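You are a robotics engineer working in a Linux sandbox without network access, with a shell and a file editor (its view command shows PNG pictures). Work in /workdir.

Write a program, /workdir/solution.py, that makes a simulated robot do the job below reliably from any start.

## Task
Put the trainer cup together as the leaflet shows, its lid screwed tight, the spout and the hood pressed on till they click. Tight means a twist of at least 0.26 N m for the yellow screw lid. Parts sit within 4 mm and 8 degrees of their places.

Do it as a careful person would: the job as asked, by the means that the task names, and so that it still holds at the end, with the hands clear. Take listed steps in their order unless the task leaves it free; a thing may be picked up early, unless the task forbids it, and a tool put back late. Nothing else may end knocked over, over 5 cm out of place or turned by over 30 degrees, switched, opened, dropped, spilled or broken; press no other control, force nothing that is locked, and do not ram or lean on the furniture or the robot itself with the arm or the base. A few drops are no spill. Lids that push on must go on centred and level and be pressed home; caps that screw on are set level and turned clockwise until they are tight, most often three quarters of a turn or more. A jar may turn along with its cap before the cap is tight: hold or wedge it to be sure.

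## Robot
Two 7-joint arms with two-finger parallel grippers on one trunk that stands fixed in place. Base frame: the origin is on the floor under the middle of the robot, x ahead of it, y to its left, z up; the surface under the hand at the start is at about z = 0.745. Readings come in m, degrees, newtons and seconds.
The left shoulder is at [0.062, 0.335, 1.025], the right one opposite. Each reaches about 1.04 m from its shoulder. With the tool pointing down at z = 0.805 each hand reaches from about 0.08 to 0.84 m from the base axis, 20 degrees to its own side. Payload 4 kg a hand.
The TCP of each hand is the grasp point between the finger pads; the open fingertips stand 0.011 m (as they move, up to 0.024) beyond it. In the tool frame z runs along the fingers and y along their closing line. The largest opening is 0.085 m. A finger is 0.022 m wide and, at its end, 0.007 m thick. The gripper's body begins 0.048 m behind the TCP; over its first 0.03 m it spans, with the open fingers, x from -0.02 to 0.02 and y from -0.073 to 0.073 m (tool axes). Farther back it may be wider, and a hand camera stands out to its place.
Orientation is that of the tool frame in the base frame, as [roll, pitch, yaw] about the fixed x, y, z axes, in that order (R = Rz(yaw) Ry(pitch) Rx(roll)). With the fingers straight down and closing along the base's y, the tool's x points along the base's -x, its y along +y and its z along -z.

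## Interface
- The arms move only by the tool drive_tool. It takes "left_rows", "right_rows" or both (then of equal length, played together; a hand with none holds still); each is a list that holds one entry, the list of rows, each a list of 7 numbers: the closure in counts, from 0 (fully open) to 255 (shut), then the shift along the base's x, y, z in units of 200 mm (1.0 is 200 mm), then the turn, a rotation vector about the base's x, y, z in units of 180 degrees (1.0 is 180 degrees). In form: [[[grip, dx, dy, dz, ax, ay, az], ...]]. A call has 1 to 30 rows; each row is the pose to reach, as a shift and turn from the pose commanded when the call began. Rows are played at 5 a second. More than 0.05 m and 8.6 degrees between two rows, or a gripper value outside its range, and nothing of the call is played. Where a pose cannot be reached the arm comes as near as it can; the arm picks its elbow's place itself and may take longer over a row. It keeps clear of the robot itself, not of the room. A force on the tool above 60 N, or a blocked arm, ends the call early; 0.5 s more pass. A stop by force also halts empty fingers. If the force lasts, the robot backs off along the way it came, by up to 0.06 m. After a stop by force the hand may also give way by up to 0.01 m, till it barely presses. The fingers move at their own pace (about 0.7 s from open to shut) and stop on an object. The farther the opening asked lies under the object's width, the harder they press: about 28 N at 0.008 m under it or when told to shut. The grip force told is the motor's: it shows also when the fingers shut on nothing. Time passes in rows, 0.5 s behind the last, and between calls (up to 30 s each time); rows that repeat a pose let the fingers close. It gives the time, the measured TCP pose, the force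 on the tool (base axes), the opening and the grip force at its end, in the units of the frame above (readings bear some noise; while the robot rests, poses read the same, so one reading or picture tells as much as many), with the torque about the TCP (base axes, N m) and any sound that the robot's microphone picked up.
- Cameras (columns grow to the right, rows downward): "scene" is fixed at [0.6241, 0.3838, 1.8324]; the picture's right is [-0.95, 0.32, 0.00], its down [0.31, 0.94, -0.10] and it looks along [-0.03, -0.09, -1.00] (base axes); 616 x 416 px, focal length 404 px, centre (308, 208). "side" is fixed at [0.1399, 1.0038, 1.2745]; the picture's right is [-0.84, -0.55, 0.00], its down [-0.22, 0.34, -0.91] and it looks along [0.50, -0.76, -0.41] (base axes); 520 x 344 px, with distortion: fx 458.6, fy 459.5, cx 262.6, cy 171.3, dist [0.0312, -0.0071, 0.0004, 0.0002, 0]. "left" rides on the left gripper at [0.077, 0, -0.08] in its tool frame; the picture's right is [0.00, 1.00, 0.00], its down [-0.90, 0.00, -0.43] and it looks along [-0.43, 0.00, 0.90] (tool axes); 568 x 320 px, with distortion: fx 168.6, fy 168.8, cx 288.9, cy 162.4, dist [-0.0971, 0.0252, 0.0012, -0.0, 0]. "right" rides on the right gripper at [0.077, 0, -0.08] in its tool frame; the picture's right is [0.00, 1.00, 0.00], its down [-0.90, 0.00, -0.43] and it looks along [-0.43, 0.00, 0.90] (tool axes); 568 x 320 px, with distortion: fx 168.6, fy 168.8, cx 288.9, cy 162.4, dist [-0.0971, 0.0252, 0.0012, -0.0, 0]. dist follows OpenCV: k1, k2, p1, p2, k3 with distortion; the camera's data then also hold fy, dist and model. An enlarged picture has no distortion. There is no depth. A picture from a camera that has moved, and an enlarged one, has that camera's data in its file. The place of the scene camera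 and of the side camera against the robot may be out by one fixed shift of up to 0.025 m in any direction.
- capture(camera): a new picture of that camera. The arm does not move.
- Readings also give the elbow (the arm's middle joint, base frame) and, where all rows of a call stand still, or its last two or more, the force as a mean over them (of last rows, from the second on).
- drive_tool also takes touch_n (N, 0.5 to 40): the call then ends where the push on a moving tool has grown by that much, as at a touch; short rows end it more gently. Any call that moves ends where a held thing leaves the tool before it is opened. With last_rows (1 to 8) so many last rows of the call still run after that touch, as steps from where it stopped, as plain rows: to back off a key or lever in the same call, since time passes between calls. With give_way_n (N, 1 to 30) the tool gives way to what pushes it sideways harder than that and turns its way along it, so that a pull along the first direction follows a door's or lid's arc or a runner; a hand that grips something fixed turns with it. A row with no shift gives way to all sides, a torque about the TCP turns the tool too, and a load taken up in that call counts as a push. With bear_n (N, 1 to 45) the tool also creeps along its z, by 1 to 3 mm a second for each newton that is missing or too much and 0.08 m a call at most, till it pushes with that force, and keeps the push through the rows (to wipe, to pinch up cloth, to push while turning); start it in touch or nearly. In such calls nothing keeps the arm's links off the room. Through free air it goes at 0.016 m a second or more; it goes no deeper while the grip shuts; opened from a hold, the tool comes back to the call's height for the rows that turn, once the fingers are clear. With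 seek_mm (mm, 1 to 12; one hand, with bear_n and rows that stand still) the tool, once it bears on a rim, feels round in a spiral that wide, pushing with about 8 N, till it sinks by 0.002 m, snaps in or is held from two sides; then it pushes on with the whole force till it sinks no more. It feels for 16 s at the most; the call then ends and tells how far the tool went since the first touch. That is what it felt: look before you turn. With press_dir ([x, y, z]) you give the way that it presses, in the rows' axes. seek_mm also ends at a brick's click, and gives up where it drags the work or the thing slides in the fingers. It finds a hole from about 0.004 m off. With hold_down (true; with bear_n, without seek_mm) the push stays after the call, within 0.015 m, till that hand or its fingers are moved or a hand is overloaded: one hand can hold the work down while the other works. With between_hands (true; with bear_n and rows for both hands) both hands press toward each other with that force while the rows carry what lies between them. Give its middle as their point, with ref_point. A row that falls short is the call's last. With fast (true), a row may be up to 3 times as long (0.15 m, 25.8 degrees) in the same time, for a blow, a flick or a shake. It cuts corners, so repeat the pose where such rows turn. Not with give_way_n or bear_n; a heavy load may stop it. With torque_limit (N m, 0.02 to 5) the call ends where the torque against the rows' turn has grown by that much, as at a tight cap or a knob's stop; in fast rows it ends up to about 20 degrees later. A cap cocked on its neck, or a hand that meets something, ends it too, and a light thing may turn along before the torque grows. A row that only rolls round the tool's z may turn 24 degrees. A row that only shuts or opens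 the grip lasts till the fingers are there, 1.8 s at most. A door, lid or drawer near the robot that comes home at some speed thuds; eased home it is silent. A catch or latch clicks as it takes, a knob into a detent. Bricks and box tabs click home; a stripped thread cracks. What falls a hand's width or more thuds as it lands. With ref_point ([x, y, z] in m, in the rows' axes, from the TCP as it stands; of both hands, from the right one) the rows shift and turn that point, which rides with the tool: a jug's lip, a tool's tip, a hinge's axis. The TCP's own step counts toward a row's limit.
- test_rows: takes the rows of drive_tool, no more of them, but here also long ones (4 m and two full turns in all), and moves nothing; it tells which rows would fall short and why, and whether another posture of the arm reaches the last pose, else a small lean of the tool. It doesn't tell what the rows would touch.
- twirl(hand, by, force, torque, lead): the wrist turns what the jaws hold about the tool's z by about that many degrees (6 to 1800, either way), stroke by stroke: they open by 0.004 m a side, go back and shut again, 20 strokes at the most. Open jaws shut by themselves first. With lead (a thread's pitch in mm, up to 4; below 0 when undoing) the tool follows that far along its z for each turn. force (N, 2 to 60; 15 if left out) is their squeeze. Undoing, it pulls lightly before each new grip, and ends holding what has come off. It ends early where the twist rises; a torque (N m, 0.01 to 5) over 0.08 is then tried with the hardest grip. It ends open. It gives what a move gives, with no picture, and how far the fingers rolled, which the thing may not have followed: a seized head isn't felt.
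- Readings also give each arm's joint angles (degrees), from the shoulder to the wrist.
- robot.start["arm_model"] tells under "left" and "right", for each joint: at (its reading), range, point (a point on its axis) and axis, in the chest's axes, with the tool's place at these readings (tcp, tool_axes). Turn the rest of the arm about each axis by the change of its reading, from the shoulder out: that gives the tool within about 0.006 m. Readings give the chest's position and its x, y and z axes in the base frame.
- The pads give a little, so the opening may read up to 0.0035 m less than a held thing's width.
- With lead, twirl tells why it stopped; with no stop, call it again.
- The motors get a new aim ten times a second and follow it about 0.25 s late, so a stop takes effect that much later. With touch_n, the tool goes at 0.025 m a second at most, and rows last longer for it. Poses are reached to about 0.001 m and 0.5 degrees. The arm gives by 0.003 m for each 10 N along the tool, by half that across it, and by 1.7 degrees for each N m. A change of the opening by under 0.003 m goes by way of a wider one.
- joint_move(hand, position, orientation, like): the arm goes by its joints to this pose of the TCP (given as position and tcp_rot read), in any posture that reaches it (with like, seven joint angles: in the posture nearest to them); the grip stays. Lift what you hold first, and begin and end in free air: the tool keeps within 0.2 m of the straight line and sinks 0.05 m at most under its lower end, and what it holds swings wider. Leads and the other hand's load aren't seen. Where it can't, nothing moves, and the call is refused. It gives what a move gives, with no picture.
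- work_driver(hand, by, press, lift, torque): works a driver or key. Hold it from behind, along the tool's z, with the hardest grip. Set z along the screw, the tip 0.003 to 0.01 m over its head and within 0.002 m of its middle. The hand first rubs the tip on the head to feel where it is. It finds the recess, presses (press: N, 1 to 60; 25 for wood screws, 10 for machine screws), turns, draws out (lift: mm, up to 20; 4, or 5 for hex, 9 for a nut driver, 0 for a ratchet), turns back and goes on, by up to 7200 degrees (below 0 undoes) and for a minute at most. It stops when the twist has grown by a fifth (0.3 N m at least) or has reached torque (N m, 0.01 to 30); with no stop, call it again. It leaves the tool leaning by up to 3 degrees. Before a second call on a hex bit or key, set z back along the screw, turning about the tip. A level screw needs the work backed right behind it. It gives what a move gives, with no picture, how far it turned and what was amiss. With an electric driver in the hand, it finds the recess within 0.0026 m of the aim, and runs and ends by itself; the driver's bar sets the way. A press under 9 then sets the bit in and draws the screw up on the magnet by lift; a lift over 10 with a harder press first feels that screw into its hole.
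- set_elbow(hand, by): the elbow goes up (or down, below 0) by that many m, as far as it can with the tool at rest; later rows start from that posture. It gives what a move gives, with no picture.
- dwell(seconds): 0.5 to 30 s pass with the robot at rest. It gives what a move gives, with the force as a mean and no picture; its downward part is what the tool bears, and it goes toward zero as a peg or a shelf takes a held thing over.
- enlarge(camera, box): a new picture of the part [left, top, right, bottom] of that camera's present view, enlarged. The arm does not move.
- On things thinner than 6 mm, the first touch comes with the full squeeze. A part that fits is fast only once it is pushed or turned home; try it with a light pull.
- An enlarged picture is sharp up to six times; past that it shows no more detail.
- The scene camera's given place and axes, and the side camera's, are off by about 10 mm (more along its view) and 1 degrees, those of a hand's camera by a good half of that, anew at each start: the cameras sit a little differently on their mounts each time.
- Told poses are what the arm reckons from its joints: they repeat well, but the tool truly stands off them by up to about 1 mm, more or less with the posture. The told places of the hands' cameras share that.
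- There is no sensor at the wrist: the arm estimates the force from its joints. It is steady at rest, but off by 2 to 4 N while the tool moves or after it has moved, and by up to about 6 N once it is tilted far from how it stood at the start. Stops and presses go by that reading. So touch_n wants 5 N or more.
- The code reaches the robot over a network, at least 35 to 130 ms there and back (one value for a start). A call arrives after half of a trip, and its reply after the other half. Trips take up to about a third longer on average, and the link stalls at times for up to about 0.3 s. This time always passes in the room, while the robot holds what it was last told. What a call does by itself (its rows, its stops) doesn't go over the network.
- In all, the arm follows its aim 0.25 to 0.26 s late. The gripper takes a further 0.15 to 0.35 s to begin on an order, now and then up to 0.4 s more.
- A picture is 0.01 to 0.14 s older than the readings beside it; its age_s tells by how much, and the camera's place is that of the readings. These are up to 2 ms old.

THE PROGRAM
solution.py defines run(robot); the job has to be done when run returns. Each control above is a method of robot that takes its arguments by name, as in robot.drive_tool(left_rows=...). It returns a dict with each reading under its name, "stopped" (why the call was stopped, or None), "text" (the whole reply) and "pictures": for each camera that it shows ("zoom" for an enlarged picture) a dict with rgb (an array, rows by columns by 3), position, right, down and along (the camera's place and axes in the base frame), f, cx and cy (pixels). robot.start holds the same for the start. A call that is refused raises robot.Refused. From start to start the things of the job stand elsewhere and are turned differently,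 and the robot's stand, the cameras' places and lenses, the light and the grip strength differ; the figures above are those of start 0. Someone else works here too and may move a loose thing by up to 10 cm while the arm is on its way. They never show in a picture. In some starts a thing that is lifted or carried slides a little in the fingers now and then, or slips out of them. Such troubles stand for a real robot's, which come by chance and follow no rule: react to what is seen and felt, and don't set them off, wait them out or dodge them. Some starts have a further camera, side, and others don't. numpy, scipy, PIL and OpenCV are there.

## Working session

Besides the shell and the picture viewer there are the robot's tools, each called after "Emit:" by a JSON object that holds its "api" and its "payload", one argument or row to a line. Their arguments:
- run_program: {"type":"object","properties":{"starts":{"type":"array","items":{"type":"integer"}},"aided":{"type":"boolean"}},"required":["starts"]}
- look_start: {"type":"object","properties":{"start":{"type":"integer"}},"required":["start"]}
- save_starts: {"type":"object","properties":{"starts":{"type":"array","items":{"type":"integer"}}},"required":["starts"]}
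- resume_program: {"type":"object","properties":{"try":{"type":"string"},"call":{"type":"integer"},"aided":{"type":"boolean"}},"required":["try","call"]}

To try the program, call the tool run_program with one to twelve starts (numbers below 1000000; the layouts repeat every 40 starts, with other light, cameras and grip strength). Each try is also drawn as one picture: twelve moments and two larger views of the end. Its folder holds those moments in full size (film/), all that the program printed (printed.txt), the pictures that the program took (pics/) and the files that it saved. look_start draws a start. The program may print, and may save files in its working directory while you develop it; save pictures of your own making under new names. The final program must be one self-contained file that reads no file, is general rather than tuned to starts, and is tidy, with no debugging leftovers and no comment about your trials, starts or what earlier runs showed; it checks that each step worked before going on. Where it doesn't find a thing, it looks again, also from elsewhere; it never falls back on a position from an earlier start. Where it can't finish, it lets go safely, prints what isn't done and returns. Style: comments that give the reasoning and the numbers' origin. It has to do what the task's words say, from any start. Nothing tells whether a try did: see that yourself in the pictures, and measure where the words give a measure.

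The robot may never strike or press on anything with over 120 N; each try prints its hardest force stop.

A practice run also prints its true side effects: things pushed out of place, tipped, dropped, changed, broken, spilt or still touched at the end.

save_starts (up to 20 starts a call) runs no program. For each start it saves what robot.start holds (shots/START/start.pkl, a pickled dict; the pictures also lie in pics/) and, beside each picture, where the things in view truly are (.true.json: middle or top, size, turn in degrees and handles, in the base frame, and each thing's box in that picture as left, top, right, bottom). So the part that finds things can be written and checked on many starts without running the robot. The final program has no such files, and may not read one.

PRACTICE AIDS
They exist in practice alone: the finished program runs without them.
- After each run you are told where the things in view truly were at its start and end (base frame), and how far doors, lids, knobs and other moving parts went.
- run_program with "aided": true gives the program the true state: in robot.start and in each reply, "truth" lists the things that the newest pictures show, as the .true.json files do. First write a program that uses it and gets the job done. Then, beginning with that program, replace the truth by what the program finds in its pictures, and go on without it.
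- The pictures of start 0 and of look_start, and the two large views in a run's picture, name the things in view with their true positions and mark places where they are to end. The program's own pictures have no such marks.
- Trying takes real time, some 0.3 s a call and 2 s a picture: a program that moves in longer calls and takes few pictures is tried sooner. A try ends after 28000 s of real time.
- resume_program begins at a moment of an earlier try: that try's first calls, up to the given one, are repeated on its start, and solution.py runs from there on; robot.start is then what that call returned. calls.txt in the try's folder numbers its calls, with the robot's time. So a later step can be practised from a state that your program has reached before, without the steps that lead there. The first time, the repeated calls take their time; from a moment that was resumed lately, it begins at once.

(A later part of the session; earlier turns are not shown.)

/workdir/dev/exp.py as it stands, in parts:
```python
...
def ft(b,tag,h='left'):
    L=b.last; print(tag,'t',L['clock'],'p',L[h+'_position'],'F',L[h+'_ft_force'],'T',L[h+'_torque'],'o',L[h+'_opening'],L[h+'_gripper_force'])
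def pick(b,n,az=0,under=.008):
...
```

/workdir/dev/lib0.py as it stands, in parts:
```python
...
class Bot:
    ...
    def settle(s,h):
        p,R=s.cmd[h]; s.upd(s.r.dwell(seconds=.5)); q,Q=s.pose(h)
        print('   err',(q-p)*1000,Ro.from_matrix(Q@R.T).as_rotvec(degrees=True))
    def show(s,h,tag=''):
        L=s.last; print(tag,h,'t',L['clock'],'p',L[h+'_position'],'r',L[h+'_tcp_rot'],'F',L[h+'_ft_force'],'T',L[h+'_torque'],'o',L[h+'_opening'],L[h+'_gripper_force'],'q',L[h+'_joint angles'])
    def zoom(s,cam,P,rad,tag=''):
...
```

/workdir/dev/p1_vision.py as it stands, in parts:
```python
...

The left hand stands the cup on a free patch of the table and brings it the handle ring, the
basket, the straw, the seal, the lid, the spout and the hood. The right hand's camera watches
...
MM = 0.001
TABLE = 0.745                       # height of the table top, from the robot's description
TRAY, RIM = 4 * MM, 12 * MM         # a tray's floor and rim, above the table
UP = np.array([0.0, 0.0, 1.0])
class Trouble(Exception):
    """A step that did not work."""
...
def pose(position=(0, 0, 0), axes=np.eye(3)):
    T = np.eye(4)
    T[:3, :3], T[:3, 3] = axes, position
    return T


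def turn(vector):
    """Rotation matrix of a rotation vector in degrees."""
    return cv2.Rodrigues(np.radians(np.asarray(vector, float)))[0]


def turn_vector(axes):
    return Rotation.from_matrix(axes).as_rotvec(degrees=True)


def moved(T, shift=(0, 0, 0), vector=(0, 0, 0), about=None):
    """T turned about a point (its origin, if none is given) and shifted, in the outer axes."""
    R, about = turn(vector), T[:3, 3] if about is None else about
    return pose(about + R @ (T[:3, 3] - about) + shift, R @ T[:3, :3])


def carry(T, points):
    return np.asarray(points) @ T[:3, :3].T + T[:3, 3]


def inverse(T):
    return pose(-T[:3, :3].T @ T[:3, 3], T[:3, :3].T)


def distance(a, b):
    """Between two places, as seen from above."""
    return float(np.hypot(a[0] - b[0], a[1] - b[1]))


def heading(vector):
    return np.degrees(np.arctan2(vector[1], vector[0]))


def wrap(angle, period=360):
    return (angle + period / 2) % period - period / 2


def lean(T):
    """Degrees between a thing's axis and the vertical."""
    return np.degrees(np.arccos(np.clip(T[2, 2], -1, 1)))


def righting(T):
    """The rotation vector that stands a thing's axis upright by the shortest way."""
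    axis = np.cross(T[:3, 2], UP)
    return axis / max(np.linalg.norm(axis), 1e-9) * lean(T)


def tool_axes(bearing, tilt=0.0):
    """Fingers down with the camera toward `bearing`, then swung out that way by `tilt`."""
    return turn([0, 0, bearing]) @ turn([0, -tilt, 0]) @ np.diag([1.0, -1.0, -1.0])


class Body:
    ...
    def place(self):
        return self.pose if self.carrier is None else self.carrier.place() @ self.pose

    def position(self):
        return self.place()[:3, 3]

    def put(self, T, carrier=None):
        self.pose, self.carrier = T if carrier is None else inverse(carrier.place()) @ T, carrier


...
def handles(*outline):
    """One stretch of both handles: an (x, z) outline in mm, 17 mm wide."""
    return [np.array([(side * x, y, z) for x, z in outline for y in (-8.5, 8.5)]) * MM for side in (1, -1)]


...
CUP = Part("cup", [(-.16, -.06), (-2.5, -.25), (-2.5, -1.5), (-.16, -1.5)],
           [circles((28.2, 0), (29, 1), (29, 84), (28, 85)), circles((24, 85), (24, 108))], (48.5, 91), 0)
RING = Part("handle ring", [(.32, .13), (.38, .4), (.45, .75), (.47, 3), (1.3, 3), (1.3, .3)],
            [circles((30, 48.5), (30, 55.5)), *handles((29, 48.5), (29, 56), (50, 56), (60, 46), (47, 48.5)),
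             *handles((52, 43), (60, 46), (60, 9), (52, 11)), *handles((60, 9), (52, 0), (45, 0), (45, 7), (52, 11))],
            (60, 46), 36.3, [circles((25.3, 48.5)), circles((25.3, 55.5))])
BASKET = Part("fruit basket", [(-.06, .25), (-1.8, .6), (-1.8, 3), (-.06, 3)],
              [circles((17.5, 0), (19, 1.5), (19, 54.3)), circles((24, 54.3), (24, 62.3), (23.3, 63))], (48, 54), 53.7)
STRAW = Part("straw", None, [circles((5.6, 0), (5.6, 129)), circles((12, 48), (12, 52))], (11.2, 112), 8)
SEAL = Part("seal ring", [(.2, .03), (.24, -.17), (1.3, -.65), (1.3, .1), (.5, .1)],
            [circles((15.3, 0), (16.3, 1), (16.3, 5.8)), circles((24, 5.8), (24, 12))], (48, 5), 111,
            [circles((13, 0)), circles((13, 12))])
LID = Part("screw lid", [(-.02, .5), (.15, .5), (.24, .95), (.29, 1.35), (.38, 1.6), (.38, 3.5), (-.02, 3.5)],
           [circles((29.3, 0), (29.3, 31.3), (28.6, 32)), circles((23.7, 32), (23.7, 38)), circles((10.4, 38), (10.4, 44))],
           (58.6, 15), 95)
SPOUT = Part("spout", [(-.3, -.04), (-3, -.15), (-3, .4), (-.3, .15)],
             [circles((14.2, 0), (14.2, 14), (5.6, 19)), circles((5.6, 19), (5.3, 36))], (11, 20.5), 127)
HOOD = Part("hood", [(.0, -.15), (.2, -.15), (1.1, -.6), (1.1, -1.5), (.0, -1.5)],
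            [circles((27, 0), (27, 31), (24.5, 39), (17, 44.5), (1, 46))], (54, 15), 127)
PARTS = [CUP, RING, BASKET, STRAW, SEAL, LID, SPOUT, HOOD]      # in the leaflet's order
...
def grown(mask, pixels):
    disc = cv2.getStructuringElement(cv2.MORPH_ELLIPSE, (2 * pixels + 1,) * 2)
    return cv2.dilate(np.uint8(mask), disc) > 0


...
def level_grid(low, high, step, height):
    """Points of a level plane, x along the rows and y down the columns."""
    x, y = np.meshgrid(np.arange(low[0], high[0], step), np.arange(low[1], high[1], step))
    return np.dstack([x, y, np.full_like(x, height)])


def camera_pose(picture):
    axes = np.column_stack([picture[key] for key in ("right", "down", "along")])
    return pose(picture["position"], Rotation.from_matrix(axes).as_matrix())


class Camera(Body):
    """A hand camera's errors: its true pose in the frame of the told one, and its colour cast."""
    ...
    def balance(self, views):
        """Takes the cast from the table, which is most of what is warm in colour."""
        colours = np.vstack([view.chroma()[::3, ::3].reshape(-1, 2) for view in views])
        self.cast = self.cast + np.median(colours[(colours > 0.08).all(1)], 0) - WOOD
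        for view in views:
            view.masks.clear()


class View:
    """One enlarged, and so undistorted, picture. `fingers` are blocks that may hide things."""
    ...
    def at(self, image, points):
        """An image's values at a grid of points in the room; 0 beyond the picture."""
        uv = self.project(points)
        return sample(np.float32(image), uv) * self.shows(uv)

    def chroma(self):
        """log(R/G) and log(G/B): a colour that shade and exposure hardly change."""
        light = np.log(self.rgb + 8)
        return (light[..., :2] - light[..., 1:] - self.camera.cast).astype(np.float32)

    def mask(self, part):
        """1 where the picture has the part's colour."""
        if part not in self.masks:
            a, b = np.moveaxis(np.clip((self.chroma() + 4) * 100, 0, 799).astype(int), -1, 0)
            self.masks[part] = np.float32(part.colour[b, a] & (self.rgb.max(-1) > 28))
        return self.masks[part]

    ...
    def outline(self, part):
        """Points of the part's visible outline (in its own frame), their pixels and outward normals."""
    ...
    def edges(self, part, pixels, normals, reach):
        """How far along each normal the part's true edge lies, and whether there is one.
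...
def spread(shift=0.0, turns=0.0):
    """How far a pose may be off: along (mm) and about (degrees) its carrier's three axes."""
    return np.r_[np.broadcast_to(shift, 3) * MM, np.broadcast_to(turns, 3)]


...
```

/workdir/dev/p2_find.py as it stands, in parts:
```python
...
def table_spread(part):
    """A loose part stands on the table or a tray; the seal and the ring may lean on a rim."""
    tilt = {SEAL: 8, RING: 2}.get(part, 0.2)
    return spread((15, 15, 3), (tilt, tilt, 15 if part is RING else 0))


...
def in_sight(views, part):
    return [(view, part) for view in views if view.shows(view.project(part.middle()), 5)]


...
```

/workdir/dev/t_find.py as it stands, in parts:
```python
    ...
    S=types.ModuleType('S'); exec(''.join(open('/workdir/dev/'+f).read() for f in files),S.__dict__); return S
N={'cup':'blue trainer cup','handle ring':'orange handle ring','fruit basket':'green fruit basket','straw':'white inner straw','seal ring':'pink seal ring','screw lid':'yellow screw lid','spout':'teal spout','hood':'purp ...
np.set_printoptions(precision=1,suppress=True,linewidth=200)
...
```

```bash
cd /workdir/dev; cat > p3_arm.py <<'E'

# ---------------------------------------------------------------- the arms

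OPEN = 0.0853                       # the opening at 0 counts; it falls evenly to nothing at 255
WRIST = 0.31                        # from the TCP back to the wrist joint (arm model)
REACH = (0.26, 0.715)               # shoulder to wrist, with 2 cm to spare on both elbow limits


def fingertip(opening):
    """How far the fingertips stand beyond the TCP: they swing on links 57 mm long."""
    return 0.011 + np.sqrt(0.0567 ** 2 - (opening / 2 - 0.005) ** 2) - 0.0425


def block(spans, step):
    """Points that fill a box, given by its x, y and z spans in mm."""
    axes = [np.linspace(a, b, int(np.ceil(abs(b - a) / step)) + 1) for a, b in spans]
    return np.stack(np.meshgrid(*axes), -1).reshape(-1, 3) * MM


def finger_blocks(opening, step=99):
    """Pad, stiffener and link of each finger, in the tool frame."""
    w, e = opening / 2 / MM, fingertip(opening) / MM
    return [block((x, np.multiply(y, side), z), step) for side in (1, -1) for x, y, z in (
        ((-11, 11), (w, w + 7), (e - 38, e)), ((-8, 8), (w + 7, w + 13), (e - 45, e - 7)),
        ((-18, 18), (w, w + 31), (e - 62, e - 40)))]


# The gripper's body, the wrist, the camera and its housing, each a few mm larger than it is.
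HAND = np.vstack([block(spans, 25) for spans in (
    ((-23, 23), (-78, 78), (-97, -47)), ((-60, 45), (-48, 48), (-180, -84)),
    ((45, 103), (-17, 17), (-120, -84)), ((45, 84), (-49, 49), (-175, -140)))])


def hand_points(opening):
    return np.vstack([HAND, *finger_blocks(opening, 8)])


def column(points):
    """An upright cylinder round the points: x, y, radius, top. Obstacles are kept as these."""
    centre = (points.min(0) + points.max(0)) / 2
    return [*centre[:2], np.hypot(*(points - centre)[:, :2].T).max(), points[:, 2].max()]


def gaps(points, columns):
    """For each point and column: how far the point is beside it, and how far above it."""
    x, y, radius, top = np.reshape(columns, (-1, 4)).T
    return np.hypot(points[:, :1] - x, points[:, 1:2] - y) - radius, points[:, 2:] - top


def bearing_of(T):
    """The bearing of tool_axes, read from the closing line, which stays about level."""
    return heading(T[:3, 1]) + 90


class Arm(Body):
    """One arm. `pose` is where its TCP was measured, `goal` where it was last sent."""

    def __init__(self, robot, hand):
        super().__init__()
        self.robot, self.hand, self.camera = robot, hand, Camera()
        self.readings, self.sounds, self.closure, self.other = {}, [], 0, None
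        self.note(robot.start)
        self.goal = self.pose
        self.lens = robot.start["pictures"][hand]
        self.mount = inverse(self.pose) @ camera_pose(self.lens)
        self.shoulder = np.add(robot.start["chest position"], robot.start["arm_model"][hand]["point"][1])
        # The last joint reads 0 with the camera facing away from the shoulder. That tells which
        # way round the hand is wound; `bearing` keeps count of it from here on.
        roll = self.reading("joint angles")[6] * (-1 if hand == "left" else 1)
        self.bearing = heading(self.position() - self.shoulder) + roll
        self.bearing += wrap(bearing_of(self.pose) - self.bearing)

    def reading(self, name):
        return self.readings[f"{self.hand}_{name}"]

    def note(self, reply):
        if f"{self.hand}_position" in reply:
            self.readings = reply
            self.pose = pose(self.reading("position"),
                             Rotation.from_euler("xyz", self.reading("tcp_rot"), degrees=True).as_matrix())

    def call(self, control, **arguments):
        reply = getattr(self.robot, control)(**arguments)
        self.note(reply)
        self.other.note(reply)
        self.sounds += [line for line in reply["text"].splitlines() if line.startswith("heard")]
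        return reply

    def aim(self, T):
        self.goal = T
        self.bearing += wrap(bearing_of(T) - self.bearing)

    def play(self, poses, **options):
        """Plays one row for each pose. Returns why it stopped early, or None."""
        while poses:
            rows = []
            for T in poses[:30]:
                vector = turn_vector(T[:3, :3] @ self.goal[:3, :3].T)
                if np.linalg.norm(vector) > 155:        # a rotation vector flips over at 180
                    break
                rows.append([self.closure, *map(float, np.r_[(T - self.goal)[:3, 3] / 0.2, vector / 180])])
            reply = self.call("drive_tool", **{f"{self.hand}_rows": [rows]}, **options)
            if reply["stopped"]:
                self.aim(self.pose)
                return reply["stopped"]
            self.aim(poses[len(rows) - 1])
            poses = poses[len(rows):]
            if "bear_n" in options:                     # the aim has crept on: 0.3 mm for each N
                sunk = self.pose[2, 3] - 0.3 * MM * options["bear_n"] - self.goal[2, 3]
                self.goal, poses = moved(self.goal, UP * sunk), [moved(T, UP * sunk) for T in poses]
        return None

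    def drive(self, *targets, step=45 * MM, rest=0, **options):
        """Straight lines through the targets, then `rest` rows to settle."""
        poses = []
        for target in targets:
            start = poses[-1] if poses else self.goal
            shift, vector = (target - start)[:3, 3], turn_vector(target[:3, :3] @ start[:3, :3].T)
            count = int(np.ceil(max(np.linalg.norm(shift) / step, np.linalg.norm(vector) / 8.4, 0.1)))
            poses += [moved(start, shift * k / count, vector * k / count) for k in range(1, count + 1)]
        return self.play(poses + poses[-1:] * rest, **options)

    def move(self, *targets, **options):
        """A drive that nothing should stop."""
        stopped = self.drive(*targets, **options)
        if stopped:
            raise Trouble(f"the {self.hand} hand was {stopped}")

    def roll(self, angle, pace=20, rest=0, **options):
        """Turns the upright hand about its own axis, by `pace` degrees a row."""
        count = int(np.ceil(abs(angle) / pace + 1e-6))
        poses = [moved(self.goal, vector=-self.goal[:3, 2] * angle * k / count) for k in range(1, count + 1)]
        return self.play(poses + poses[-1:] * rest, **options)

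    def set_fingers(self, opening, wait=True):
        self.closure = int(np.clip(round(255 * (1 - opening / OPEN)), 0, 255))
        if wait:
            self.play([self.goal] * 2)

    def holds(self, part):
        return abs(self.reading("opening") - part.width) < 3.5 * MM     # the pads give that much

    def shortfall(self, T):
        """The level shift that would bring a pose within the arm's reach."""
        arm = carry(T, -WRIST * UP) - self.shoulder
        level = np.hypot(*arm[:2])
        near, far = np.sqrt(np.maximum(np.square(REACH) - arm[2] ** 2, 0))
        return np.append(arm[:2] / level, 0) * (np.clip(level, near, far) - level)

    def reaches(self, *poses):
        return not any(self.shortfall(T).any() for T in poses)

    def travel(self, target, columns, floor, rest=2):
        """Goes to the target with the hand and its load 2 cm above the floor and the columns."""
        points = np.vstack([hand_points(max(self.reading("opening"), OPEN * (1 - self.closure / 255)))]
                           + [carry(p.pose, p.points[::3]) for p in PARTS if p.carrier is self])
        middle = -10 if self.hand == "left" else 50     # of the bearings that the last joint allows
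        swing = middle + wrap(bearing_of(target) - middle) - self.bearing
        shift = (target - self.goal)[:3, 3]
        tip = turn_vector(turn([0, 0, -swing]) @ target[:3, :3] @ self.goal[:3, :3].T)
        count = int(np.ceil(max(distance(shift, (0, 0)) / 0.04, np.hypot(swing, np.linalg.norm(tip)) / 8, 1)))
        way, heights = [], []
        for t in np.linspace(0, 1, count + 1):
            T = moved(moved(self.goal, shift * t, tip * t), vector=UP * swing * t)
            way.append(moved(T, self.shortfall(T)))
            beside, above = gaps(carry(way[-1], points), columns)
            lowest = min(carry(T, points)[:, 2].min() - floor, above[beside < 0.03].min(initial=1))
            heights.append(T[2, 3] + 0.02 - lowest)
        heights[0], heights[-1] = max(heights[0], self.goal[2, 3]), max(heights[-1], target[2, 3])
        # Rise and sink only once, and beyond the first lift no steeper than 45 degrees.
        heights = np.minimum(np.maximum.accumulate(heights), np.maximum.accumulate(heights[::-1])[::-1])
        run = np.linspace(0, distance(shift, (0, 0)), count + 1)
        heights = (heights - np.abs(run - run[:, None])).max(1)
        way = [moved(T, UP * (height - T[2, 3])) for T, height in zip(way, heights)]
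        self.move(*[moved(T, self.shortfall(T)) for T in way + [target]], rest=rest)

    def look(self, centre=None, radius=None):
        """A view of a ball, or of all that the camera sees. The arm must be at rest and free."""
        size = np.array(self.lens["rgb"].shape[1::-1])
        box = np.r_[0, 0, size]
        if centre is not None:
            local = carry(inverse(self.pose @ self.mount @ self.camera.pose), centre)
            local = local + np.vstack([np.eye(3)[:2], -np.eye(3)[:2]]) * radius
            flat = np.clip(local[:, :2] / np.maximum(local[:, 2:], 0.01), -1.6, 1.6)
            square = (flat ** 2).sum(1, keepdims=True)
            k1, k2 = self.lens["dist"][:2]
            uv = flat * (1 + k1 * square + k2 * square ** 2) * self.lens["f"] + (self.lens["cx"], self.lens["cy"])
            half = size * np.clip((np.ptp(uv, axis=0) / size).max(), 1 / 6, 1) / 2
            middle = np.clip((uv.min(0) + uv.max(0)) / 2, half, size - half)
            box = np.r_[middle - half, middle + half]
        picture = self.call("enlarge", camera=self.hand, box=[int(v) for v in box])["pictures"]["zoom"]
        self.pose = camera_pose(picture) @ inverse(self.mount)      # steadier than the TCP's reading
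        fingers = [carry(arm.pose, points) for arm in (self, self.other)
                   for points in finger_blocks(arm.reading("opening"))]
        return View(picture, self.camera, fingers)

E
cat > p4_job.py <<'E'

# ---------------------------------------------------------------- the job

# Places and bearings of the left camera that take in the table from 0.39 m above it. The last
# one looks across the front strip, and its other bearing shows up the camera's mounting error.
SURVEY = [((0.64, 0.55), 30), ((0.64, 0.32), 0), ((0.64, 0.10), -30), ((0.46, 0.06), -90)]
# The right hand waits beyond the table's things, or stands by, nearly level, with its elbow out.
PARKED = pose((0.30, -0.35, 1.0), tool_axes(30))
STANDBY = pose((0.36, 0.03, 1.0), tool_axes(90, 80))
ELBOW_OUT = [-25, 85, -55, 130, 50, -25, 55]
MATE = {RING: CUP, BASKET: CUP, STRAW: BASKET, SEAL: BASKET, LID: CUP, SPOUT: LID, HOOD: LID}
THREAD = 6 * MM                     # the lid rests this far above its seat before it is turned
PITCH = 4 * MM
TIGHT = 0.26                        # N m, from the task
PLAY = 14 * MM                      # how much wider than a part the fingers stand round it


def grip_pose(part, bearing, tilt=0):
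    """The TCP's pose with the part's axis 8 mm inside the pads, their lowest edge at part.tips."""
    T = part.place()
    axes = turn(-righting(T)) @ tool_axes(bearing, tilt)
    height = part.tips + 8 * MM * np.cos(np.radians(tilt)) + 9 * MM * abs(np.sin(np.radians(tilt)))
    return pose(carry(T, UP * height) - axes[:, 2] * (fingertip(part.width) - 8 * MM), axes)


class Job:
    def __init__(self, robot):
        self.left, self.right = Arm(robot, "left"), Arm(robot, "right")
        self.left.other, self.right.other = self.right, self.left
        self.fixtures = []          # columns that are not parts: the straw's peg
        self.watching = False       # whether the right hand is beside the cup
        self.origin = None          # where the part in the left hand was taken from
        self.views = []             # the last survey

    # ------------------------------------------------------------ getting about

    def columns(self, without=None):
        return self.fixtures + [column(carry(part.place(), piece)) for part in PARTS for piece in part.pieces
                                if part.known and part is not without and part.carrier is not self.left]

    def right_columns(self):
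        """The right hand, from its fingers to its wrist, while it is low over the table."""
        sizes = [(0, 0.05, 0.03), (0.08, 0.08, 0.12), (0.16, 0.055, 0.09), (0.24, 0.05, 0.06), (0.32, 0.06, 0.08)]
        places = [carry(self.right.goal, -back * UP) for back, _, _ in sizes]
        return [[x, y, radius, z + above] for (x, y, z), (_, radius, above) in zip(places, sizes) if self.watching]

    def travel(self, target, rest=2):
        """Empty, the left hand keeps above any loose part; a load it carries low, in case it slips."""
        loaded = any(part.carrier is self.left for part in PARTS)
        floor = TABLE + (RIM if loaded else 0.10)
        self.left.travel(target, self.columns() + self.right_columns(), floor, rest)

    def park_right(self):
        if self.watching:
            self.right.travel(STANDBY, self.columns(), TABLE, rest=0)
            self.watching = False
            self.swing_right(PARKED, self.parked_joints)

    def swing_right(self, T, like):
        angles = Rotation.from_matrix(T[:3, :3]).as_euler("xyz", degrees=True)
        reply = self.right.call("joint_move", hand="right", position=T[:3, 3].tolist(), orientation=angles.tolist(), like=like)
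        self.right.aim(self.right.pose)
        if reply["stopped"]:
            raise Trouble(f"the right arm was {reply['stopped']}")

    def hold_pose(self, back=0.0):
        """The right hand round the cup, its fingers midway up the gaps inside the handles."""
        across = 90 + (wrap(heading(RING.place()[:3, 0]), 180) if RING.carrier is CUP else 0)
        axes = tool_axes(across, 80)    # 10 degrees down keeps the wrist off the table
        return pose(CUP.position() + UP * 63 * MM - axes[:, 2] * (6 * MM + back), axes)

    def watch(self):
        """Brings the right camera to where it sees the whole cup from the side."""
        if not self.watching:
            self.swing_right(STANDBY, ELBOW_OUT)
            self.watching = True
        target = self.hold_pose(back=0.10)
        if distance(target[:3, 3], self.right.position()) > 0.01:
            self.right.set_fingers(CUP.radius * 2 + 10 * MM, wait=False)
            self.right.travel(target, self.columns(), TABLE, rest=3)

    # ------------------------------------------------------------ finding things

    def survey(self, places):
        views = []
        for (x, y), bearing in places:
            axes = tool_axes(bearing, 8)
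            self.travel(pose((x, y, TABLE + 0.39) - axes @ self.left.mount[:3, 3], axes), rest=3)
            views.append(self.left.look())
        return views

    def calibrate(self, sightings):
        """Parts on a table of known height, seen from several sides, tell how the camera sits."""
        parts = dict.fromkeys(part for _, part in sightings)
        for part in parts:
            part.pose[2, 3] = TABLE + (0 if part is CUP else TRAY / 2)
        unknown = {part: spread((15, 15, 0.3)) if part is CUP else table_spread(part) for part in parts}
        fit(sightings, {self.left.camera: spread(5, 0.5), **unknown})

    def explore(self):
        self.right.travel(PARKED, [], TABLE + 0.2, rest=0)
        self.parked_joints = self.right.reading("joint angles")
        self.views = self.survey(SURVEY)
        self.left.camera.balance(self.views)
        found = [part for part in PARTS if part is not STRAW and locate(part, self.views)]
        self.sightings = [sighting for part in found for sighting in in_sight(self.views, part)]
        if len(found) < 3:
            raise Trouble("the parts are not on the table")
        self.calibrate(self.sightings)
        for part in PARTS:
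            if not part.known and not locate(part, self.views):
                self.search(part)
        self.fixtures.append([*STRAW.position()[:2], 4 * MM, TABLE + 0.04])

    def search(self, part):
        """Looks for a part from above its last place, and then over the whole table."""
        x, y = part.position()[:2]
        nearby = [((x + 0.12, y + 0.03), 15), ((x + 0.06, y - 0.08), -45)] if part.known else []
        wider = [((0.70, 0.70), 45), ((0.42, 0.50), 90), ((0.72, 0.32), 0), ((0.70, -0.08), -40), ((0.40, -0.05), -90)]
        part.put(part.place())
        for places in (nearby, SURVEY, wider):
            if places and locate(part, self.survey(places)):
                return
        raise Trouble(f"the {part.name} is nowhere to be seen")

    def measure(self, part, reaches=(8, 4, 2, 1)):
        """A close look at a part that stands free. False if it is not where it was."""
        before = part.pose
        view = self.left.look(part.middle(), np.hypot(part.radius, part.height / 2) + 8 * MM)
        limits = table_spread(part) if part.carrier is None else spread(3, 5)
        if fit([(view, part)], {part: limits}, reaches)[0] > 0.5:
            return True
        part.pose = before
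        return False

    def glance(self, around):
        """A wide look for things near a place that someone has moved. Returns the view."""
        view = self.left.look()
        for part in PARTS:
            if part.carrier is None and part is not STRAW and part not in self.done and distance(part.position(), around) < 0.25:
                before = part.pose
                if locate(part, [view], near=before[:3, 3]) and distance(part.position(), before[:3, 3]) < 0.01:
                    part.pose = before
        return view

    # ------------------------------------------------------------ picking up

    def rims(self, view, around):
        """Columns along the trays' rims near a place: where the wood ends at something pale."""
        grid = level_grid(around[:2] - 0.06, around[:2] + 0.06, 2 * MM, TABLE + RIM * 0.7)
        coloured = np.any([view.mask(part) for part in PARTS if part is not STRAW], 0)
        pale = ~view.wood() & ~grown(coloured, 3) & (view.rgb.min(-1) > 0.25 * np.median(view.rgb))
        pale = cv2.morphologyEx(np.uint8(view.at(pale, grid) > 0.5), cv2.MORPH_OPEN, np.ones((3, 3)))
        wood = cv2.morphologyEx(np.uint8(view.at(view.wood(), grid) > 0.5), cv2.MORPH_OPEN, np.ones((3, 3)))
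        return [[x, y, 1.5 * MM, TABLE + RIM] for x, y, _ in grid[(pale > 0) & grown(wood, 3)][::2]]

    def plan_grip(self, part, extra=(), blocked=()):
        """The grip with the most room round the hand; tilted only as far as the reach demands."""
        columns = self.columns(without=part) + list(extra)
        if part is RING:
            columns += [column(carry(part.place(), piece)) for piece in part.pieces[1:]]
        if part is STRAW:
            columns = columns[len(self.fixtures):]
        columns = [c for c in columns if distance(c, part.position()) < 0.25]
        points, outward = hand_points(part.width + PLAY), heading(part.position() - self.left.shoulder)
        best = (-np.inf, None)
        for tilt in (0, 10, 20, 30, 40, 50):
            for bearing in outward + np.arange(-120, 121, 10):
                grip = grip_pose(part, bearing, tilt)
                if self.left.reaches(grip, moved(grip, UP * 0.09)):
                    room = np.maximum(*gaps(carry(grip, points), columns)).min(initial=0.012)
                    failed = sum(abs(wrap(bearing - b, 180)) < 35 for b in blocked)
                    score = room / MM - 0.2 * tilt - 0.02 * abs(bearing - outward) - 15 * failed
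                    best = max(best, (score, grip), key=lambda choice: choice[0])
        if best[1] is None:
            raise Trouble(f"the {part.name} is out of reach")
        return best[1]

    def pick(self, part):
        left, blocked = self.left, []
        for _ in range(6):
            if any(distance(c, part.position()) < c[2] + 0.07 for c in self.right_columns()) and part.carrier is None:
                self.park_right()
            above = moved(self.plan_grip(part), UP * 0.09)
            left.set_fingers(part.width + PLAY, wait=False)
            self.travel(above)
            before = part.position()
            view = self.glance(before)
            left.aim(left.pose)
            if distance(part.position(), before) > 0.02:
                continue
            if not self.measure(part):
                self.search(part)
                continue
            rims = self.rims(view, part.position()) if part.tips < RIM else []
            grip = self.plan_grip(part, rims, blocked)
            if abs(wrap(bearing_of(grip) - bearing_of(above))) > 25:
                self.travel(moved(grip, UP * 0.09), rest=0)
            left.move(moved(grip, UP * 0.07), moved(grip, UP * (part.height - part.tips + 8 * MM)), step=0.03)
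            if left.drive(grip, step=5 * MM, rest=2, touch_n=6):
                blocked.append(bearing_of(grip))
            elif self.close_on(part):
                return
            left.move(moved(left.goal, UP * 0.06), step=0.025)
        raise Trouble(f"the {part.name} could not be picked up")

    def close_on(self, part):
        """A last look, since the part may have been moved; then the fingers shut and lift it."""
        left = self.left
        if not self.measure(part, (6, 3, 1.5, 1)):
            return False
        axis = carry(inverse(left.pose), carry(part.place(), part.pivot))
        wanted = carry(inverse(grip_pose(part, bearing_of(left.pose), self.tilt(part))), carry(part.place(), part.pivot))
        error = left.pose[:3, :3] @ (axis - wanted) * (1, 1, 0)
        if np.linalg.norm(error) > 7 * MM:
            return False
        if np.linalg.norm(error) > 1.2 * MM:
            left.drive(moved(left.goal, error), step=5 * MM, rest=1, touch_n=6)
        left.set_fingers(part.width - 10 * MM)      # 8 mm under the width is the full squeeze
        if not left.holds(part):
            left.set_fingers(part.width + PLAY)
            return False
        self.origin = part.place()
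        part.put(part.place(), left)
        part.pose = moved(part.pose, (0, -carry(part.pose, part.pivot)[1], 0))      # the pads centre it
        left.move(moved(left.goal, UP * (0.05 if part is STRAW else 0.02)), step=0.012)
        return True

    def tilt(self, part):
        """The angle between the left hand's fingers and the part's axis."""
        axis = self.left.pose[:3, :3].T @ part.place()[:3, 2]
        return np.degrees(np.arctan2(axis[0], -axis[2]))

    # ------------------------------------------------------------ putting down

    def upright(self, part, foot, bearing):
        """The left hand's pose, with that bearing, that stands the held part upright on `foot`."""
        T = moved(self.left.pose, vector=righting(part.place()))
        T = moved(T, vector=UP * (bearing - bearing_of(T)))
        return moved(T, foot - carry(T, part.pose[:3, 3]))

    def choose_bearing(self, part, foot):
        """The fingers should close about along y, which the camera at the side judges worst."""
        bearings = np.arange(-165, 150, 15)
        if part is RING:    # its handles go along x, square to the bear
            level = moved(self.left.pose, vector=righting(part.place()))
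            bearing = bearing_of(level) - heading(level[:3, :3] @ part.pose[:3, 0])
            bearings = wrap(bearing + np.array([0, 180]) + 10) - 10
        cost = [np.linalg.norm(self.left.shortfall(self.upright(part, foot, b))) / MM * 20
                + abs(wrap(b, 180)) + abs(b) / 6 for b in bearings]
        return bearings[np.argmin(cost)]

    def release(self, part, carrier=None):
        self.left.set_fingers(part.width + PLAY)
        part.put(part.place(), carrier)

    def stand(self, part, foot):
        """Stands the held part on the table."""
        left, bearing = self.left, self.choose_bearing(part, foot)
        self.travel(self.upright(part, foot + UP * 0.03, bearing))
        view = left.look(part.middle(), np.hypot(part.radius, part.height / 2) + 8 * MM)
        fit([(view, part)], {part: self.held_spread(part)})
        left.move(self.upright(part, foot + UP * 0.015, bearing))
        left.drive(self.upright(part, foot - UP * 0.01, bearing), step=4 * MM, touch_n=6)
        self.release(part)
        part.put(pose([*part.position()[:2], foot[2]]))

    def held_spread(self, part):
        """The pads fix a part along their closing line; across it, it may slide and swing."""
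        return spread((4, 0.4, 4), (1.5 if part in (SEAL, RING) else 0.6, 6, 6 if part is RING else 0))

    # ------------------------------------------------------------ the cup

    def choose_site(self):
        """Bare wood near the robot, with room for the right hand to come in from the right."""
        grid = level_grid((0.10, -0.05), (0.65, 0.50), 4 * MM, TABLE)
        wood = np.any([view.at(view.wood(), grid) > 0.5 for view in self.views], 0)
        wood = cv2.morphologyEx(np.uint8(wood), cv2.MORPH_CLOSE, np.ones((3, 3)))
        room = cv2.distanceTransform(np.pad(wood, 1), cv2.DIST_L2, 5)[1:-1, 1:-1] * 4 * MM
        for x, y, radius, _ in self.columns(without=CUP):
            room = np.minimum(room, np.hypot(grid[..., 0] - x, np.minimum(grid[..., 1] - y, 0)) - radius)
        x, y = grid[..., 0], grid[..., 1]
        score = np.minimum(room, 0.12) - 0.1 * np.abs(y - 0.21)
        score[(x < 0.275) | (x > 0.48) | (y < 0.15) | (y > 0.28)] = -1      # where both arms work well
        best = np.unravel_index(score.argmax(), score.shape)
        if room[best] < 0.045:
            raise Trouble("there is no free place for the cup")
        return grid[best]

    def over_cup(self, bearing, rest=2):
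        target = pose(CUP.position() + UP * (self.top() + 0.045), tool_axes(bearing))
        self.travel(target, rest)

    def top(self):
        return max((carry(part.place(), part.points)[:, 2].max() for part in PARTS if part is CUP or part.carrier is CUP)) - TABLE

    def bear_angle(self):
        """Degrees from the -y side of the cup to its bear label, or None if that is not in view."""
        view = self.right.look(CUP.middle(), 0.07)
        fit([(view, CUP)], {CUP: spread((2, 1, 0))})
        angle, height = np.meshgrid(np.radians(np.arange(-70, 71)), np.arange(15, 62) * MM)
        surface = np.dstack([CUP.radius * np.sin(angle), -CUP.radius * np.cos(angle), height]) + CUP.position()
        brown = view.at(view.chroma()[..., 0] > 0.05, surface) > 0.5
        return np.degrees(angle[brown].mean()) if brown.mean() > 0.015 else None

    def set_up_cup(self):
        left, right = self.left, self.right
        self.pick(CUP)
        self.stand(CUP, self.choose_site())
        self.done.append(CUP)
        sightings = [sighting for sighting in self.sightings if sighting[1] is not CUP]
        for bearing in (-100, 80):
            self.over_cup(bearing, rest=3)
            sightings.append((left.look(CUP.middle(), 0.07), CUP))
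        self.calibrate(sightings)
        self.watch()
        right.camera.balance([right.look()])
        if fit([(right.look(CUP.middle(), 0.075), CUP)], {right.camera: spread(5, 0.5)}, (12, 6, 3, 1.5, 1))[0] < 0.5:
            raise Trouble("the right camera does not see the cup")
        # The leaflet has the handles square to the bear, and the right hand needs them along x.
        for _ in range(7):
            angle = self.bear_angle()
            if angle is not None and abs(angle) < 2.5:
                return
            angle = 130 if angle is None else angle
            grip = grip_pose(CUP, angle / 2 - 10)
            if left.pose[2, 3] > grip[2, 3] + 0.01:
                self.over_cup(bearing_of(grip), rest=0)
                left.drive(grip, step=0.012, rest=1)
            else:
                left.roll(bearing_of(grip) - left.bearing)
            left.set_fingers(CUP.width - 10 * MM)
            left.roll(-angle, pace=15, rest=1)
            left.set_fingers(CUP.width + PLAY)
        raise Trouble("the cup's bear label was not found")

    # ------------------------------------------------------------ joining a part to the cup

    def compare(self, part, limits):
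        """Fits the part and the cup in both cameras at once, so that the cameras' errors cancel."""
        cameras = [self.left.camera, self.right.camera]
        mounts = [camera.pose for camera in cameras]
        stack = [p for p in PARTS if p is not part and p is not STRAW and (p is CUP or p.carrier is CUP)]
        foot = part.position()
        low, high = TABLE + 0.045, min(foot[2] + part.height, foot[2] + 0.06) + 0.01
        views = [self.right.look(np.append(foot[:2], (low + high) / 2), max((high - low) / 2, 0.045)),
                 self.left.look((part.middle() * 2 + CUP.middle()) / 3, max(part.radius + 0.025, 0.055))]
        unknown = {part: limits, CUP: spread((3, 3, 0)), **{camera: spread(0.4, 0.15) for camera in cameras}}
        shares = fit([(view, p) for p in [part] + stack for view in views], unknown)
        for camera, mount in zip(cameras, mounts):
            camera.pose = mount
        return max(shares[:2]) > 0.5

    def seat(self, part):
        """Where the part's foot comes to rest when it is put on."""
        return np.append(MATE[part].position()[:2], TABLE + part.seat + (THREAD if part is LID else 0))

    def offer(self, part, nudge):
        """Lines the held part up above its seat and lowers it. True if it went all the way."""
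        left = self.left
        lift = UP * (self.top() + 0.008 + TABLE - self.seat(part)[2] - (0.048 if part is RING else 0))
        bearing = self.choose_bearing(part, self.seat(part))
        self.travel(self.upright(part, self.seat(part) + lift, bearing), rest=3)
        self.watch()
        for _ in range(4):
            if not self.compare(part, self.held_spread(part)):
                raise Trouble(f"the {part.name} is not in the fingers as it should be")
            left.aim(left.pose)
            if part is RING:
                bearing -= wrap(heading(part.place()[:3, 0]), 180)
            off, tilt = distance(part.position(), self.seat(part)), lean(part.place())
            left.move(self.upright(part, self.seat(part) + lift + nudge, bearing), step=0.01, rest=2)
            if off < 2 * MM and tilt < 2:
                break
        home = self.upright(part, self.seat(part) + nudge, bearing)
        left.sounds.clear()
        left.drive(moved(home, -UP * 4 * MM), step=5 * MM, touch_n=6)
        return left.pose[2, 3] - home[2, 3] < (4 if part in (SPOUT, HOOD) else 2) * MM

    def press(self, part):
        """Presses harder and harder, till the part clicks."""
        left = self.left
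        for force in (12, 20, 28):
            if not left.sounds:
                left.drive(left.goal, rest=4, bear_n=force)
        left.drive(left.pose)
        return bool(left.sounds)

    def sits(self, part, height):
        """Whether the part, let go, is in its place: well within the task's 4 mm and 8 degrees."""
        self.over_cup(self.left.bearing)
        seen = self.compare(part, spread((2, 1.2, 3), (2, 3, 6 if part is RING else 0)))
        askew = abs(wrap(heading(part.place()[:3, 0]), 180)) if part is RING else 0
        return (seen and distance(part.position(), MATE[part].position()) < 3 * MM
                and abs(part.position()[2] - TABLE - height) < 1.5 * MM and lean(part.place()) < 4 and askew < 5)

    def join(self, part):
        if part.carrier is not self.left:
            self.pick(part)
        for nudge in (0, 1.2, -1.2, 2.4, -2.4):     # along y, which the cameras judge worst
            if self.offer(part, np.array([0, nudge * MM, 0])) and (part not in (SPOUT, HOOD) or self.press(part)):
                break
        else:
            raise Trouble(f"the {part.name} does not go on")
        self.release(part, CUP)
        if not self.sits(part, part.seat + (THREAD if part is LID else 0)):
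            raise Trouble(f"the {part.name} does not sit right")

    # ------------------------------------------------------------ screwing the lid on

    def twist(self):
        """The torque between the hands. One reading is 0.1 to 0.2 N m off, so it takes several."""
        readings = []
        for _ in range(3):
            self.left.call("dwell", seconds=0.5)
            readings.append(self.left.reading("torque")[2] - self.right.reading("torque")[2])
        return np.mean(readings) / 2

    def screw(self):
        left, right = self.left, self.right
        self.over_cup(135, rest=0)
        right.move(self.hold_pose(back=0.04), step=0.02)
        if right.drive(self.hold_pose(), step=5 * MM, rest=1, touch_n=8):
            raise Trouble("the right hand cannot get round the cup")
        right.set_fingers(0)
        left.move(grip_pose(LID, 135), step=0.015, rest=1)
        turned, force = 0, 8
        while turned < 1000:
            if left.bearing < -120:
                left.roll(135 - left.bearing, rest=1)
            level = left.pose[2, 3]
            left.set_fingers(0)
            start = left.bearing
            # The lid runs free for a turn and a half. The last of it goes slowly, because the
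            # hand stops a quarter of a second late.
            pace, most = (18, 480 - turned) if turned < 470 else (6, 300)
            stopped = left.roll(-min(start + 165, most), pace, bear_n=6, torque_limit=0.28)
            turned += start - left.bearing
            if stopped:
                left.roll(-8, pace=2, bear_n=force, torque_limit=0.8)
                loaded = self.twist()
            left.set_fingers(LID.width + PLAY - 2 * MM)
            if stopped:
                twist = loaded - self.twist()
                print(f"lid: {turned:.0f} degrees, {twist:.2f} N m")
                if twist > TIGHT + 0.05:
                    break
                force = min(force + 4, 16)
            left.aim(left.pose)
            left.move(moved(left.goal, UP * (level - PITCH * (start - left.bearing) / 360 - left.goal[2, 3])))
        else:
            raise Trouble("the lid does not get tight")
        right.set_fingers(CUP.radius * 2 + 10 * MM)
        right.move(self.hold_pose(back=0.10), step=0.02, rest=2)
        LID.pose[2, 3] = LID.seat
        left.aim(left.pose)
        left.move(moved(left.goal, UP * 0.06))
        self.over_cup(0 if left.bearing > -100 else -165, rest=0)
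        if not self.sits(LID, LID.seat):
            raise Trouble("the lid is tight but not down on its seat")

    def assemble(self):
        self.done = []
        self.explore()
        self.set_up_cup()
        for part in PARTS[1:]:
            self.join(part)
            if part is LID:
                self.screw()
            self.done.append(part)


def run(robot):
    job = Job(robot)
    try:
        job.assemble()
        print("The trainer cup is together.")
    except (Trouble, robot.Refused) as trouble:
        print("Not done:", trouble)
E
cat > trace.py <<'E'


# ================================================================ DEV TRACE (not in the final file)
import pickle as _pk, time as _tm, traceback as _tb, os as _os
_N={'cup':'blue trainer cup','handle ring':'orange handle ring','fruit basket':'green fruit basket','straw':'white inner straw','seal ring':'pink seal ring','screw lid':'yellow screw lid','spout':'teal spout','hood':'purple hood'}
_T={}; _S={'clock':0,'n':0,'depth':0,'fits':0}; _LOG=open('trace.txt','w'); _FITS=[]
np.set_printoptions(precision=1,suppress=True,linewidth=220)
def _log(*a): print('%6.1f #%-3d'%(_S['clock'],_S['n']),' '*_S['depth'],*a,file=_LOG,flush=True)
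def _nm(x):
    if isinstance(x,Part): return x.name
    if isinstance(x,np.ndarray): return str((x[:3,3]*1000).round())+' b%.0f'%bearing_of(x)+' t%.0f'%(180-lean(x)) if x.shape==(4,4) else str(x*1000)
    return repr(x)[:40]
class _Robot:
    def __init__(s,r): s._r=r; s.start=r.start; s.Refused=r.Refused
    def __getattr__(s,k):
        def f(**kw):
            try: r=getattr(s._r,k)(**kw)
            except s._r.Refused as e: _log('REFUSED',k,e); raise
            _S['n']+=1; _S['clock']=r.get('clock',_S['clock'])
            for t in r.get('truth') or []: _T[t['name']]=dict(t,n=_S['n'])
            notes=[l[:150] for l in r['text'].split('\n') if not l.startswith(('clock','left_','right_','chest','left joints allow','right joints allow','taken','stopped'))]
            if k!='enlarge' and k!='dwell':
                h='left' if 'left_rows' in kw or kw.get('hand')=='left' else 'right'
                _log('.',k[:5],h[0],len(kw.get(h+'_rows',[[]])[0]),{a:b for a,b in kw.items() if a in('touch_n','bear_n','torque_limit')} or '',np.array(r[h+'_position'])*1000,'o%.1f g%.0f'%(r[h+'_opening']*1000,r[h+'_gripper_force']),'F',np.array(r[h+'_ft_force']),'q',np.array(r[h+'_joint angles']).round().astype(int),(r['stopped'] or '')[:90],notes or '')
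            return r
        return f
def _err(p):
    t=_T.get(_N[p.name])
    if t is None or t['n']<_S['n']-5: return ''
    return 'err%s tilt %.1f/%s'%((p.middle()-t['centre'])*1000,lean(p.place()),t['tilt'])+(' yaw %.1f/%s'%(heading(p.place()[:3,0]),t['yaw']) if p in (RING,CUP) else '')
def _overlay(view,parts):
    im=np.clip(view.rgb,0,255).astype('u1').copy()
    for part in parts:
        p,uv,n=view.outline(part); o,seen=view.edges(part,uv,n,4)
        for q,a,s in zip(uv,o,seen):
            cv2.circle(im,tuple(map(int,q*8)),8,(0,255,0) if s and abs(a)<1.2 else (255,255,0) if s and abs(a)<2.5 else (255,0,0),-1,cv2.LINE_AA,3)
    return im
_fit=fit
def fit(sightings,unknown,reaches=(8,4,2,1)):
    if _S.get('quiet'): return _fit(sightings,unknown,reaches)
    shares=_fit(sightings,unknown,reaches); _S['fits']+=1
    views=list(dict.fromkeys(v for v,_ in sightings))
    _log('FIT',_S['fits'],' '.join('%s%.2f'%(p.name.split()[-1][:2],s) for (v,p),s in zip(sightings,shares)))
    for b in unknown:
        if isinstance(b,Camera): _log('     cam',b.pose[:3,3]*1000,turn_vector(b.pose[:3,:3])*10)
        else: _log('     ',b.name,b.position()*1000,'lean %.1f'%lean(b.place()),_err(b),('held %s %s'%(carry(b.pose,b.pivot)*1000,np.degrees(b.pose[:2,2])) if isinstance(b.carrier,Arm) else ''))
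    _os.makedirs('fits',exist_ok=True)
    cv2.imwrite('fits/%03d.jpg'%_S['fits'],np.hstack([cv2.copyMakeBorder(i,0,330-i.shape[0],0,0,0) for i in [_overlay(v,[p for w,p in sightings if w is v]) for v in views]])[...,::-1])
    return shares
_locate=locate
def locate(part,views,*a,**k):
    _S['quiet']=True
    try: r=_locate(part,views,*a,**k)
    finally: _S['quiet']=False
    _log('locate',part.name,r,part.position()*1000,'lean %.0f'%lean(part.place()),_err(part)); return r
_View=View.__init__
def _vi(s,picture,camera,fingers):
    _View(s,picture,camera,fingers)
    _FITS.append(dict(n=_S['n'],zoom=picture,mount=camera.pose,cast=camera.cast,fingers=fingers,truth=dict(_T),parts={p.name:p.place() for p in PARTS}))
View.__init__=_vi
def _wrap(name):
    f=getattr(Job,name)
    def g(s,*a,**k):
        _log('>',name,*[_nm(x) for x in a if not isinstance(x,(list,View))]); _S['depth']+=1
        try:
            r=f(s,*a,**k)
        except Exception as e:
            _S['depth']-=1; _log('! ',name,repr(e)[:200]); raise
        _S['depth']-=1
        if r is not None and not isinstance(r,(list,View)): _log('<',name,_nm(r))
        return r
    setattr(Job,name,g)
for _k in ('explore','search','pick','plan_grip','close_on','stand','choose_site','bear_angle','offer','press','sits','join','screw','twist','park_right','recover','set_up_cup','find_cup'):
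    if hasattr(Job,_k): _wrap(_k)
_run=run
def run(robot):
    t0=_tm.time()
    try: _run(_Robot(robot))
    except Exception: _log(_tb.format_exc()); print(_tb.format_exc()[-600:])
    _pk.dump(_FITS,open('views.pkl','wb')); print('real %.0f cpu %.0f'%(_tm.time()-t0,_tm.process_time()))
E
cat > build.sh <<'E'
#!/bin/bash
cd /workdir/dev
if [ "$1" = final ]; then cat p1_vision.py p2_find.py p3_arm.py p4_job.py > ../solution.py
else cat p1_vision.py p2_find.py p3_arm.py p4_job.py trace.py > ../solution.py; fi
python3 -m py_compile ../solution.py && wc -l ../solution.py
E
chmod +x build.sh; ./build.sh
```

```text
1211 ../solution.py
```

Emit:
{"api": "run_program", "payload": {
  "starts": [41],
  "aided": true
}}

```text
start 41: the program ran to its end; ended at 201 s after 147 calls; force stops 0; side effects: trainer basket is still touched; trainer straw is still touched; picture: runs/019_start41/film.png
truly, at the start (base frame, m): blue trainer cup middle [0.5, 0.177, 0.799], turned 129.0 degrees; orange handle ring middle [0.449, 0.526, 0.775], turned 132.0 degrees; green fruit basket middle [0.431, 0.314, 0.777], turned -128.0 degrees; white inner straw middle [0.579, 0.424, 0.813], turned 77.0 degrees; pink seal ring middle [0.43, 0.0, 0.753], turned 15.0 degrees; yellow screw lid middle [0.553, -0.116, 0.767], turned 50.0 degrees; teal spout middle [0.417, 0.15, 0.763], turned 75.0 degrees; purple hood middle [0.606, -0.03, 0.772], turned 90.0 degrees; white tray middle [0.561, 0.015, 0.751], turned -90.0 degrees; cream tray middle [0.545, 0.478, 0.764], turned -103.0 degrees
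truly, at the end (base frame, m): blue trainer cup middle [0.28, 0.208, 0.799], turned -1.0 degrees; orange handle ring middle [0.28, 0.208, 0.809], turned 179.0 degrees; green fruit basket middle [0.281, 0.207, 0.83], turned -123.0 degrees; white inner straw middle [0.282, 0.207, 0.819], turned 67.0 degrees; pink seal ring middle [0.43, 0.0, 0.753], turned 15.0 degrees; yellow screw lid middle [0.553, -0.116, 0.767], turned 50.0 degrees; teal spout middle [0.417, 0.15, 0.763], turned 75.0 degrees; purple hood middle [0.606, -0.03, 0.772], turned 90.0 degrees; white tray middle [0.561, 0.015, 0.751], turned -90.0 degrees; cream tray middle [0.545, 0.478, 0.764], turned -103.0 degrees
Not done: the straw does not go on
real 274 cpu 9
```

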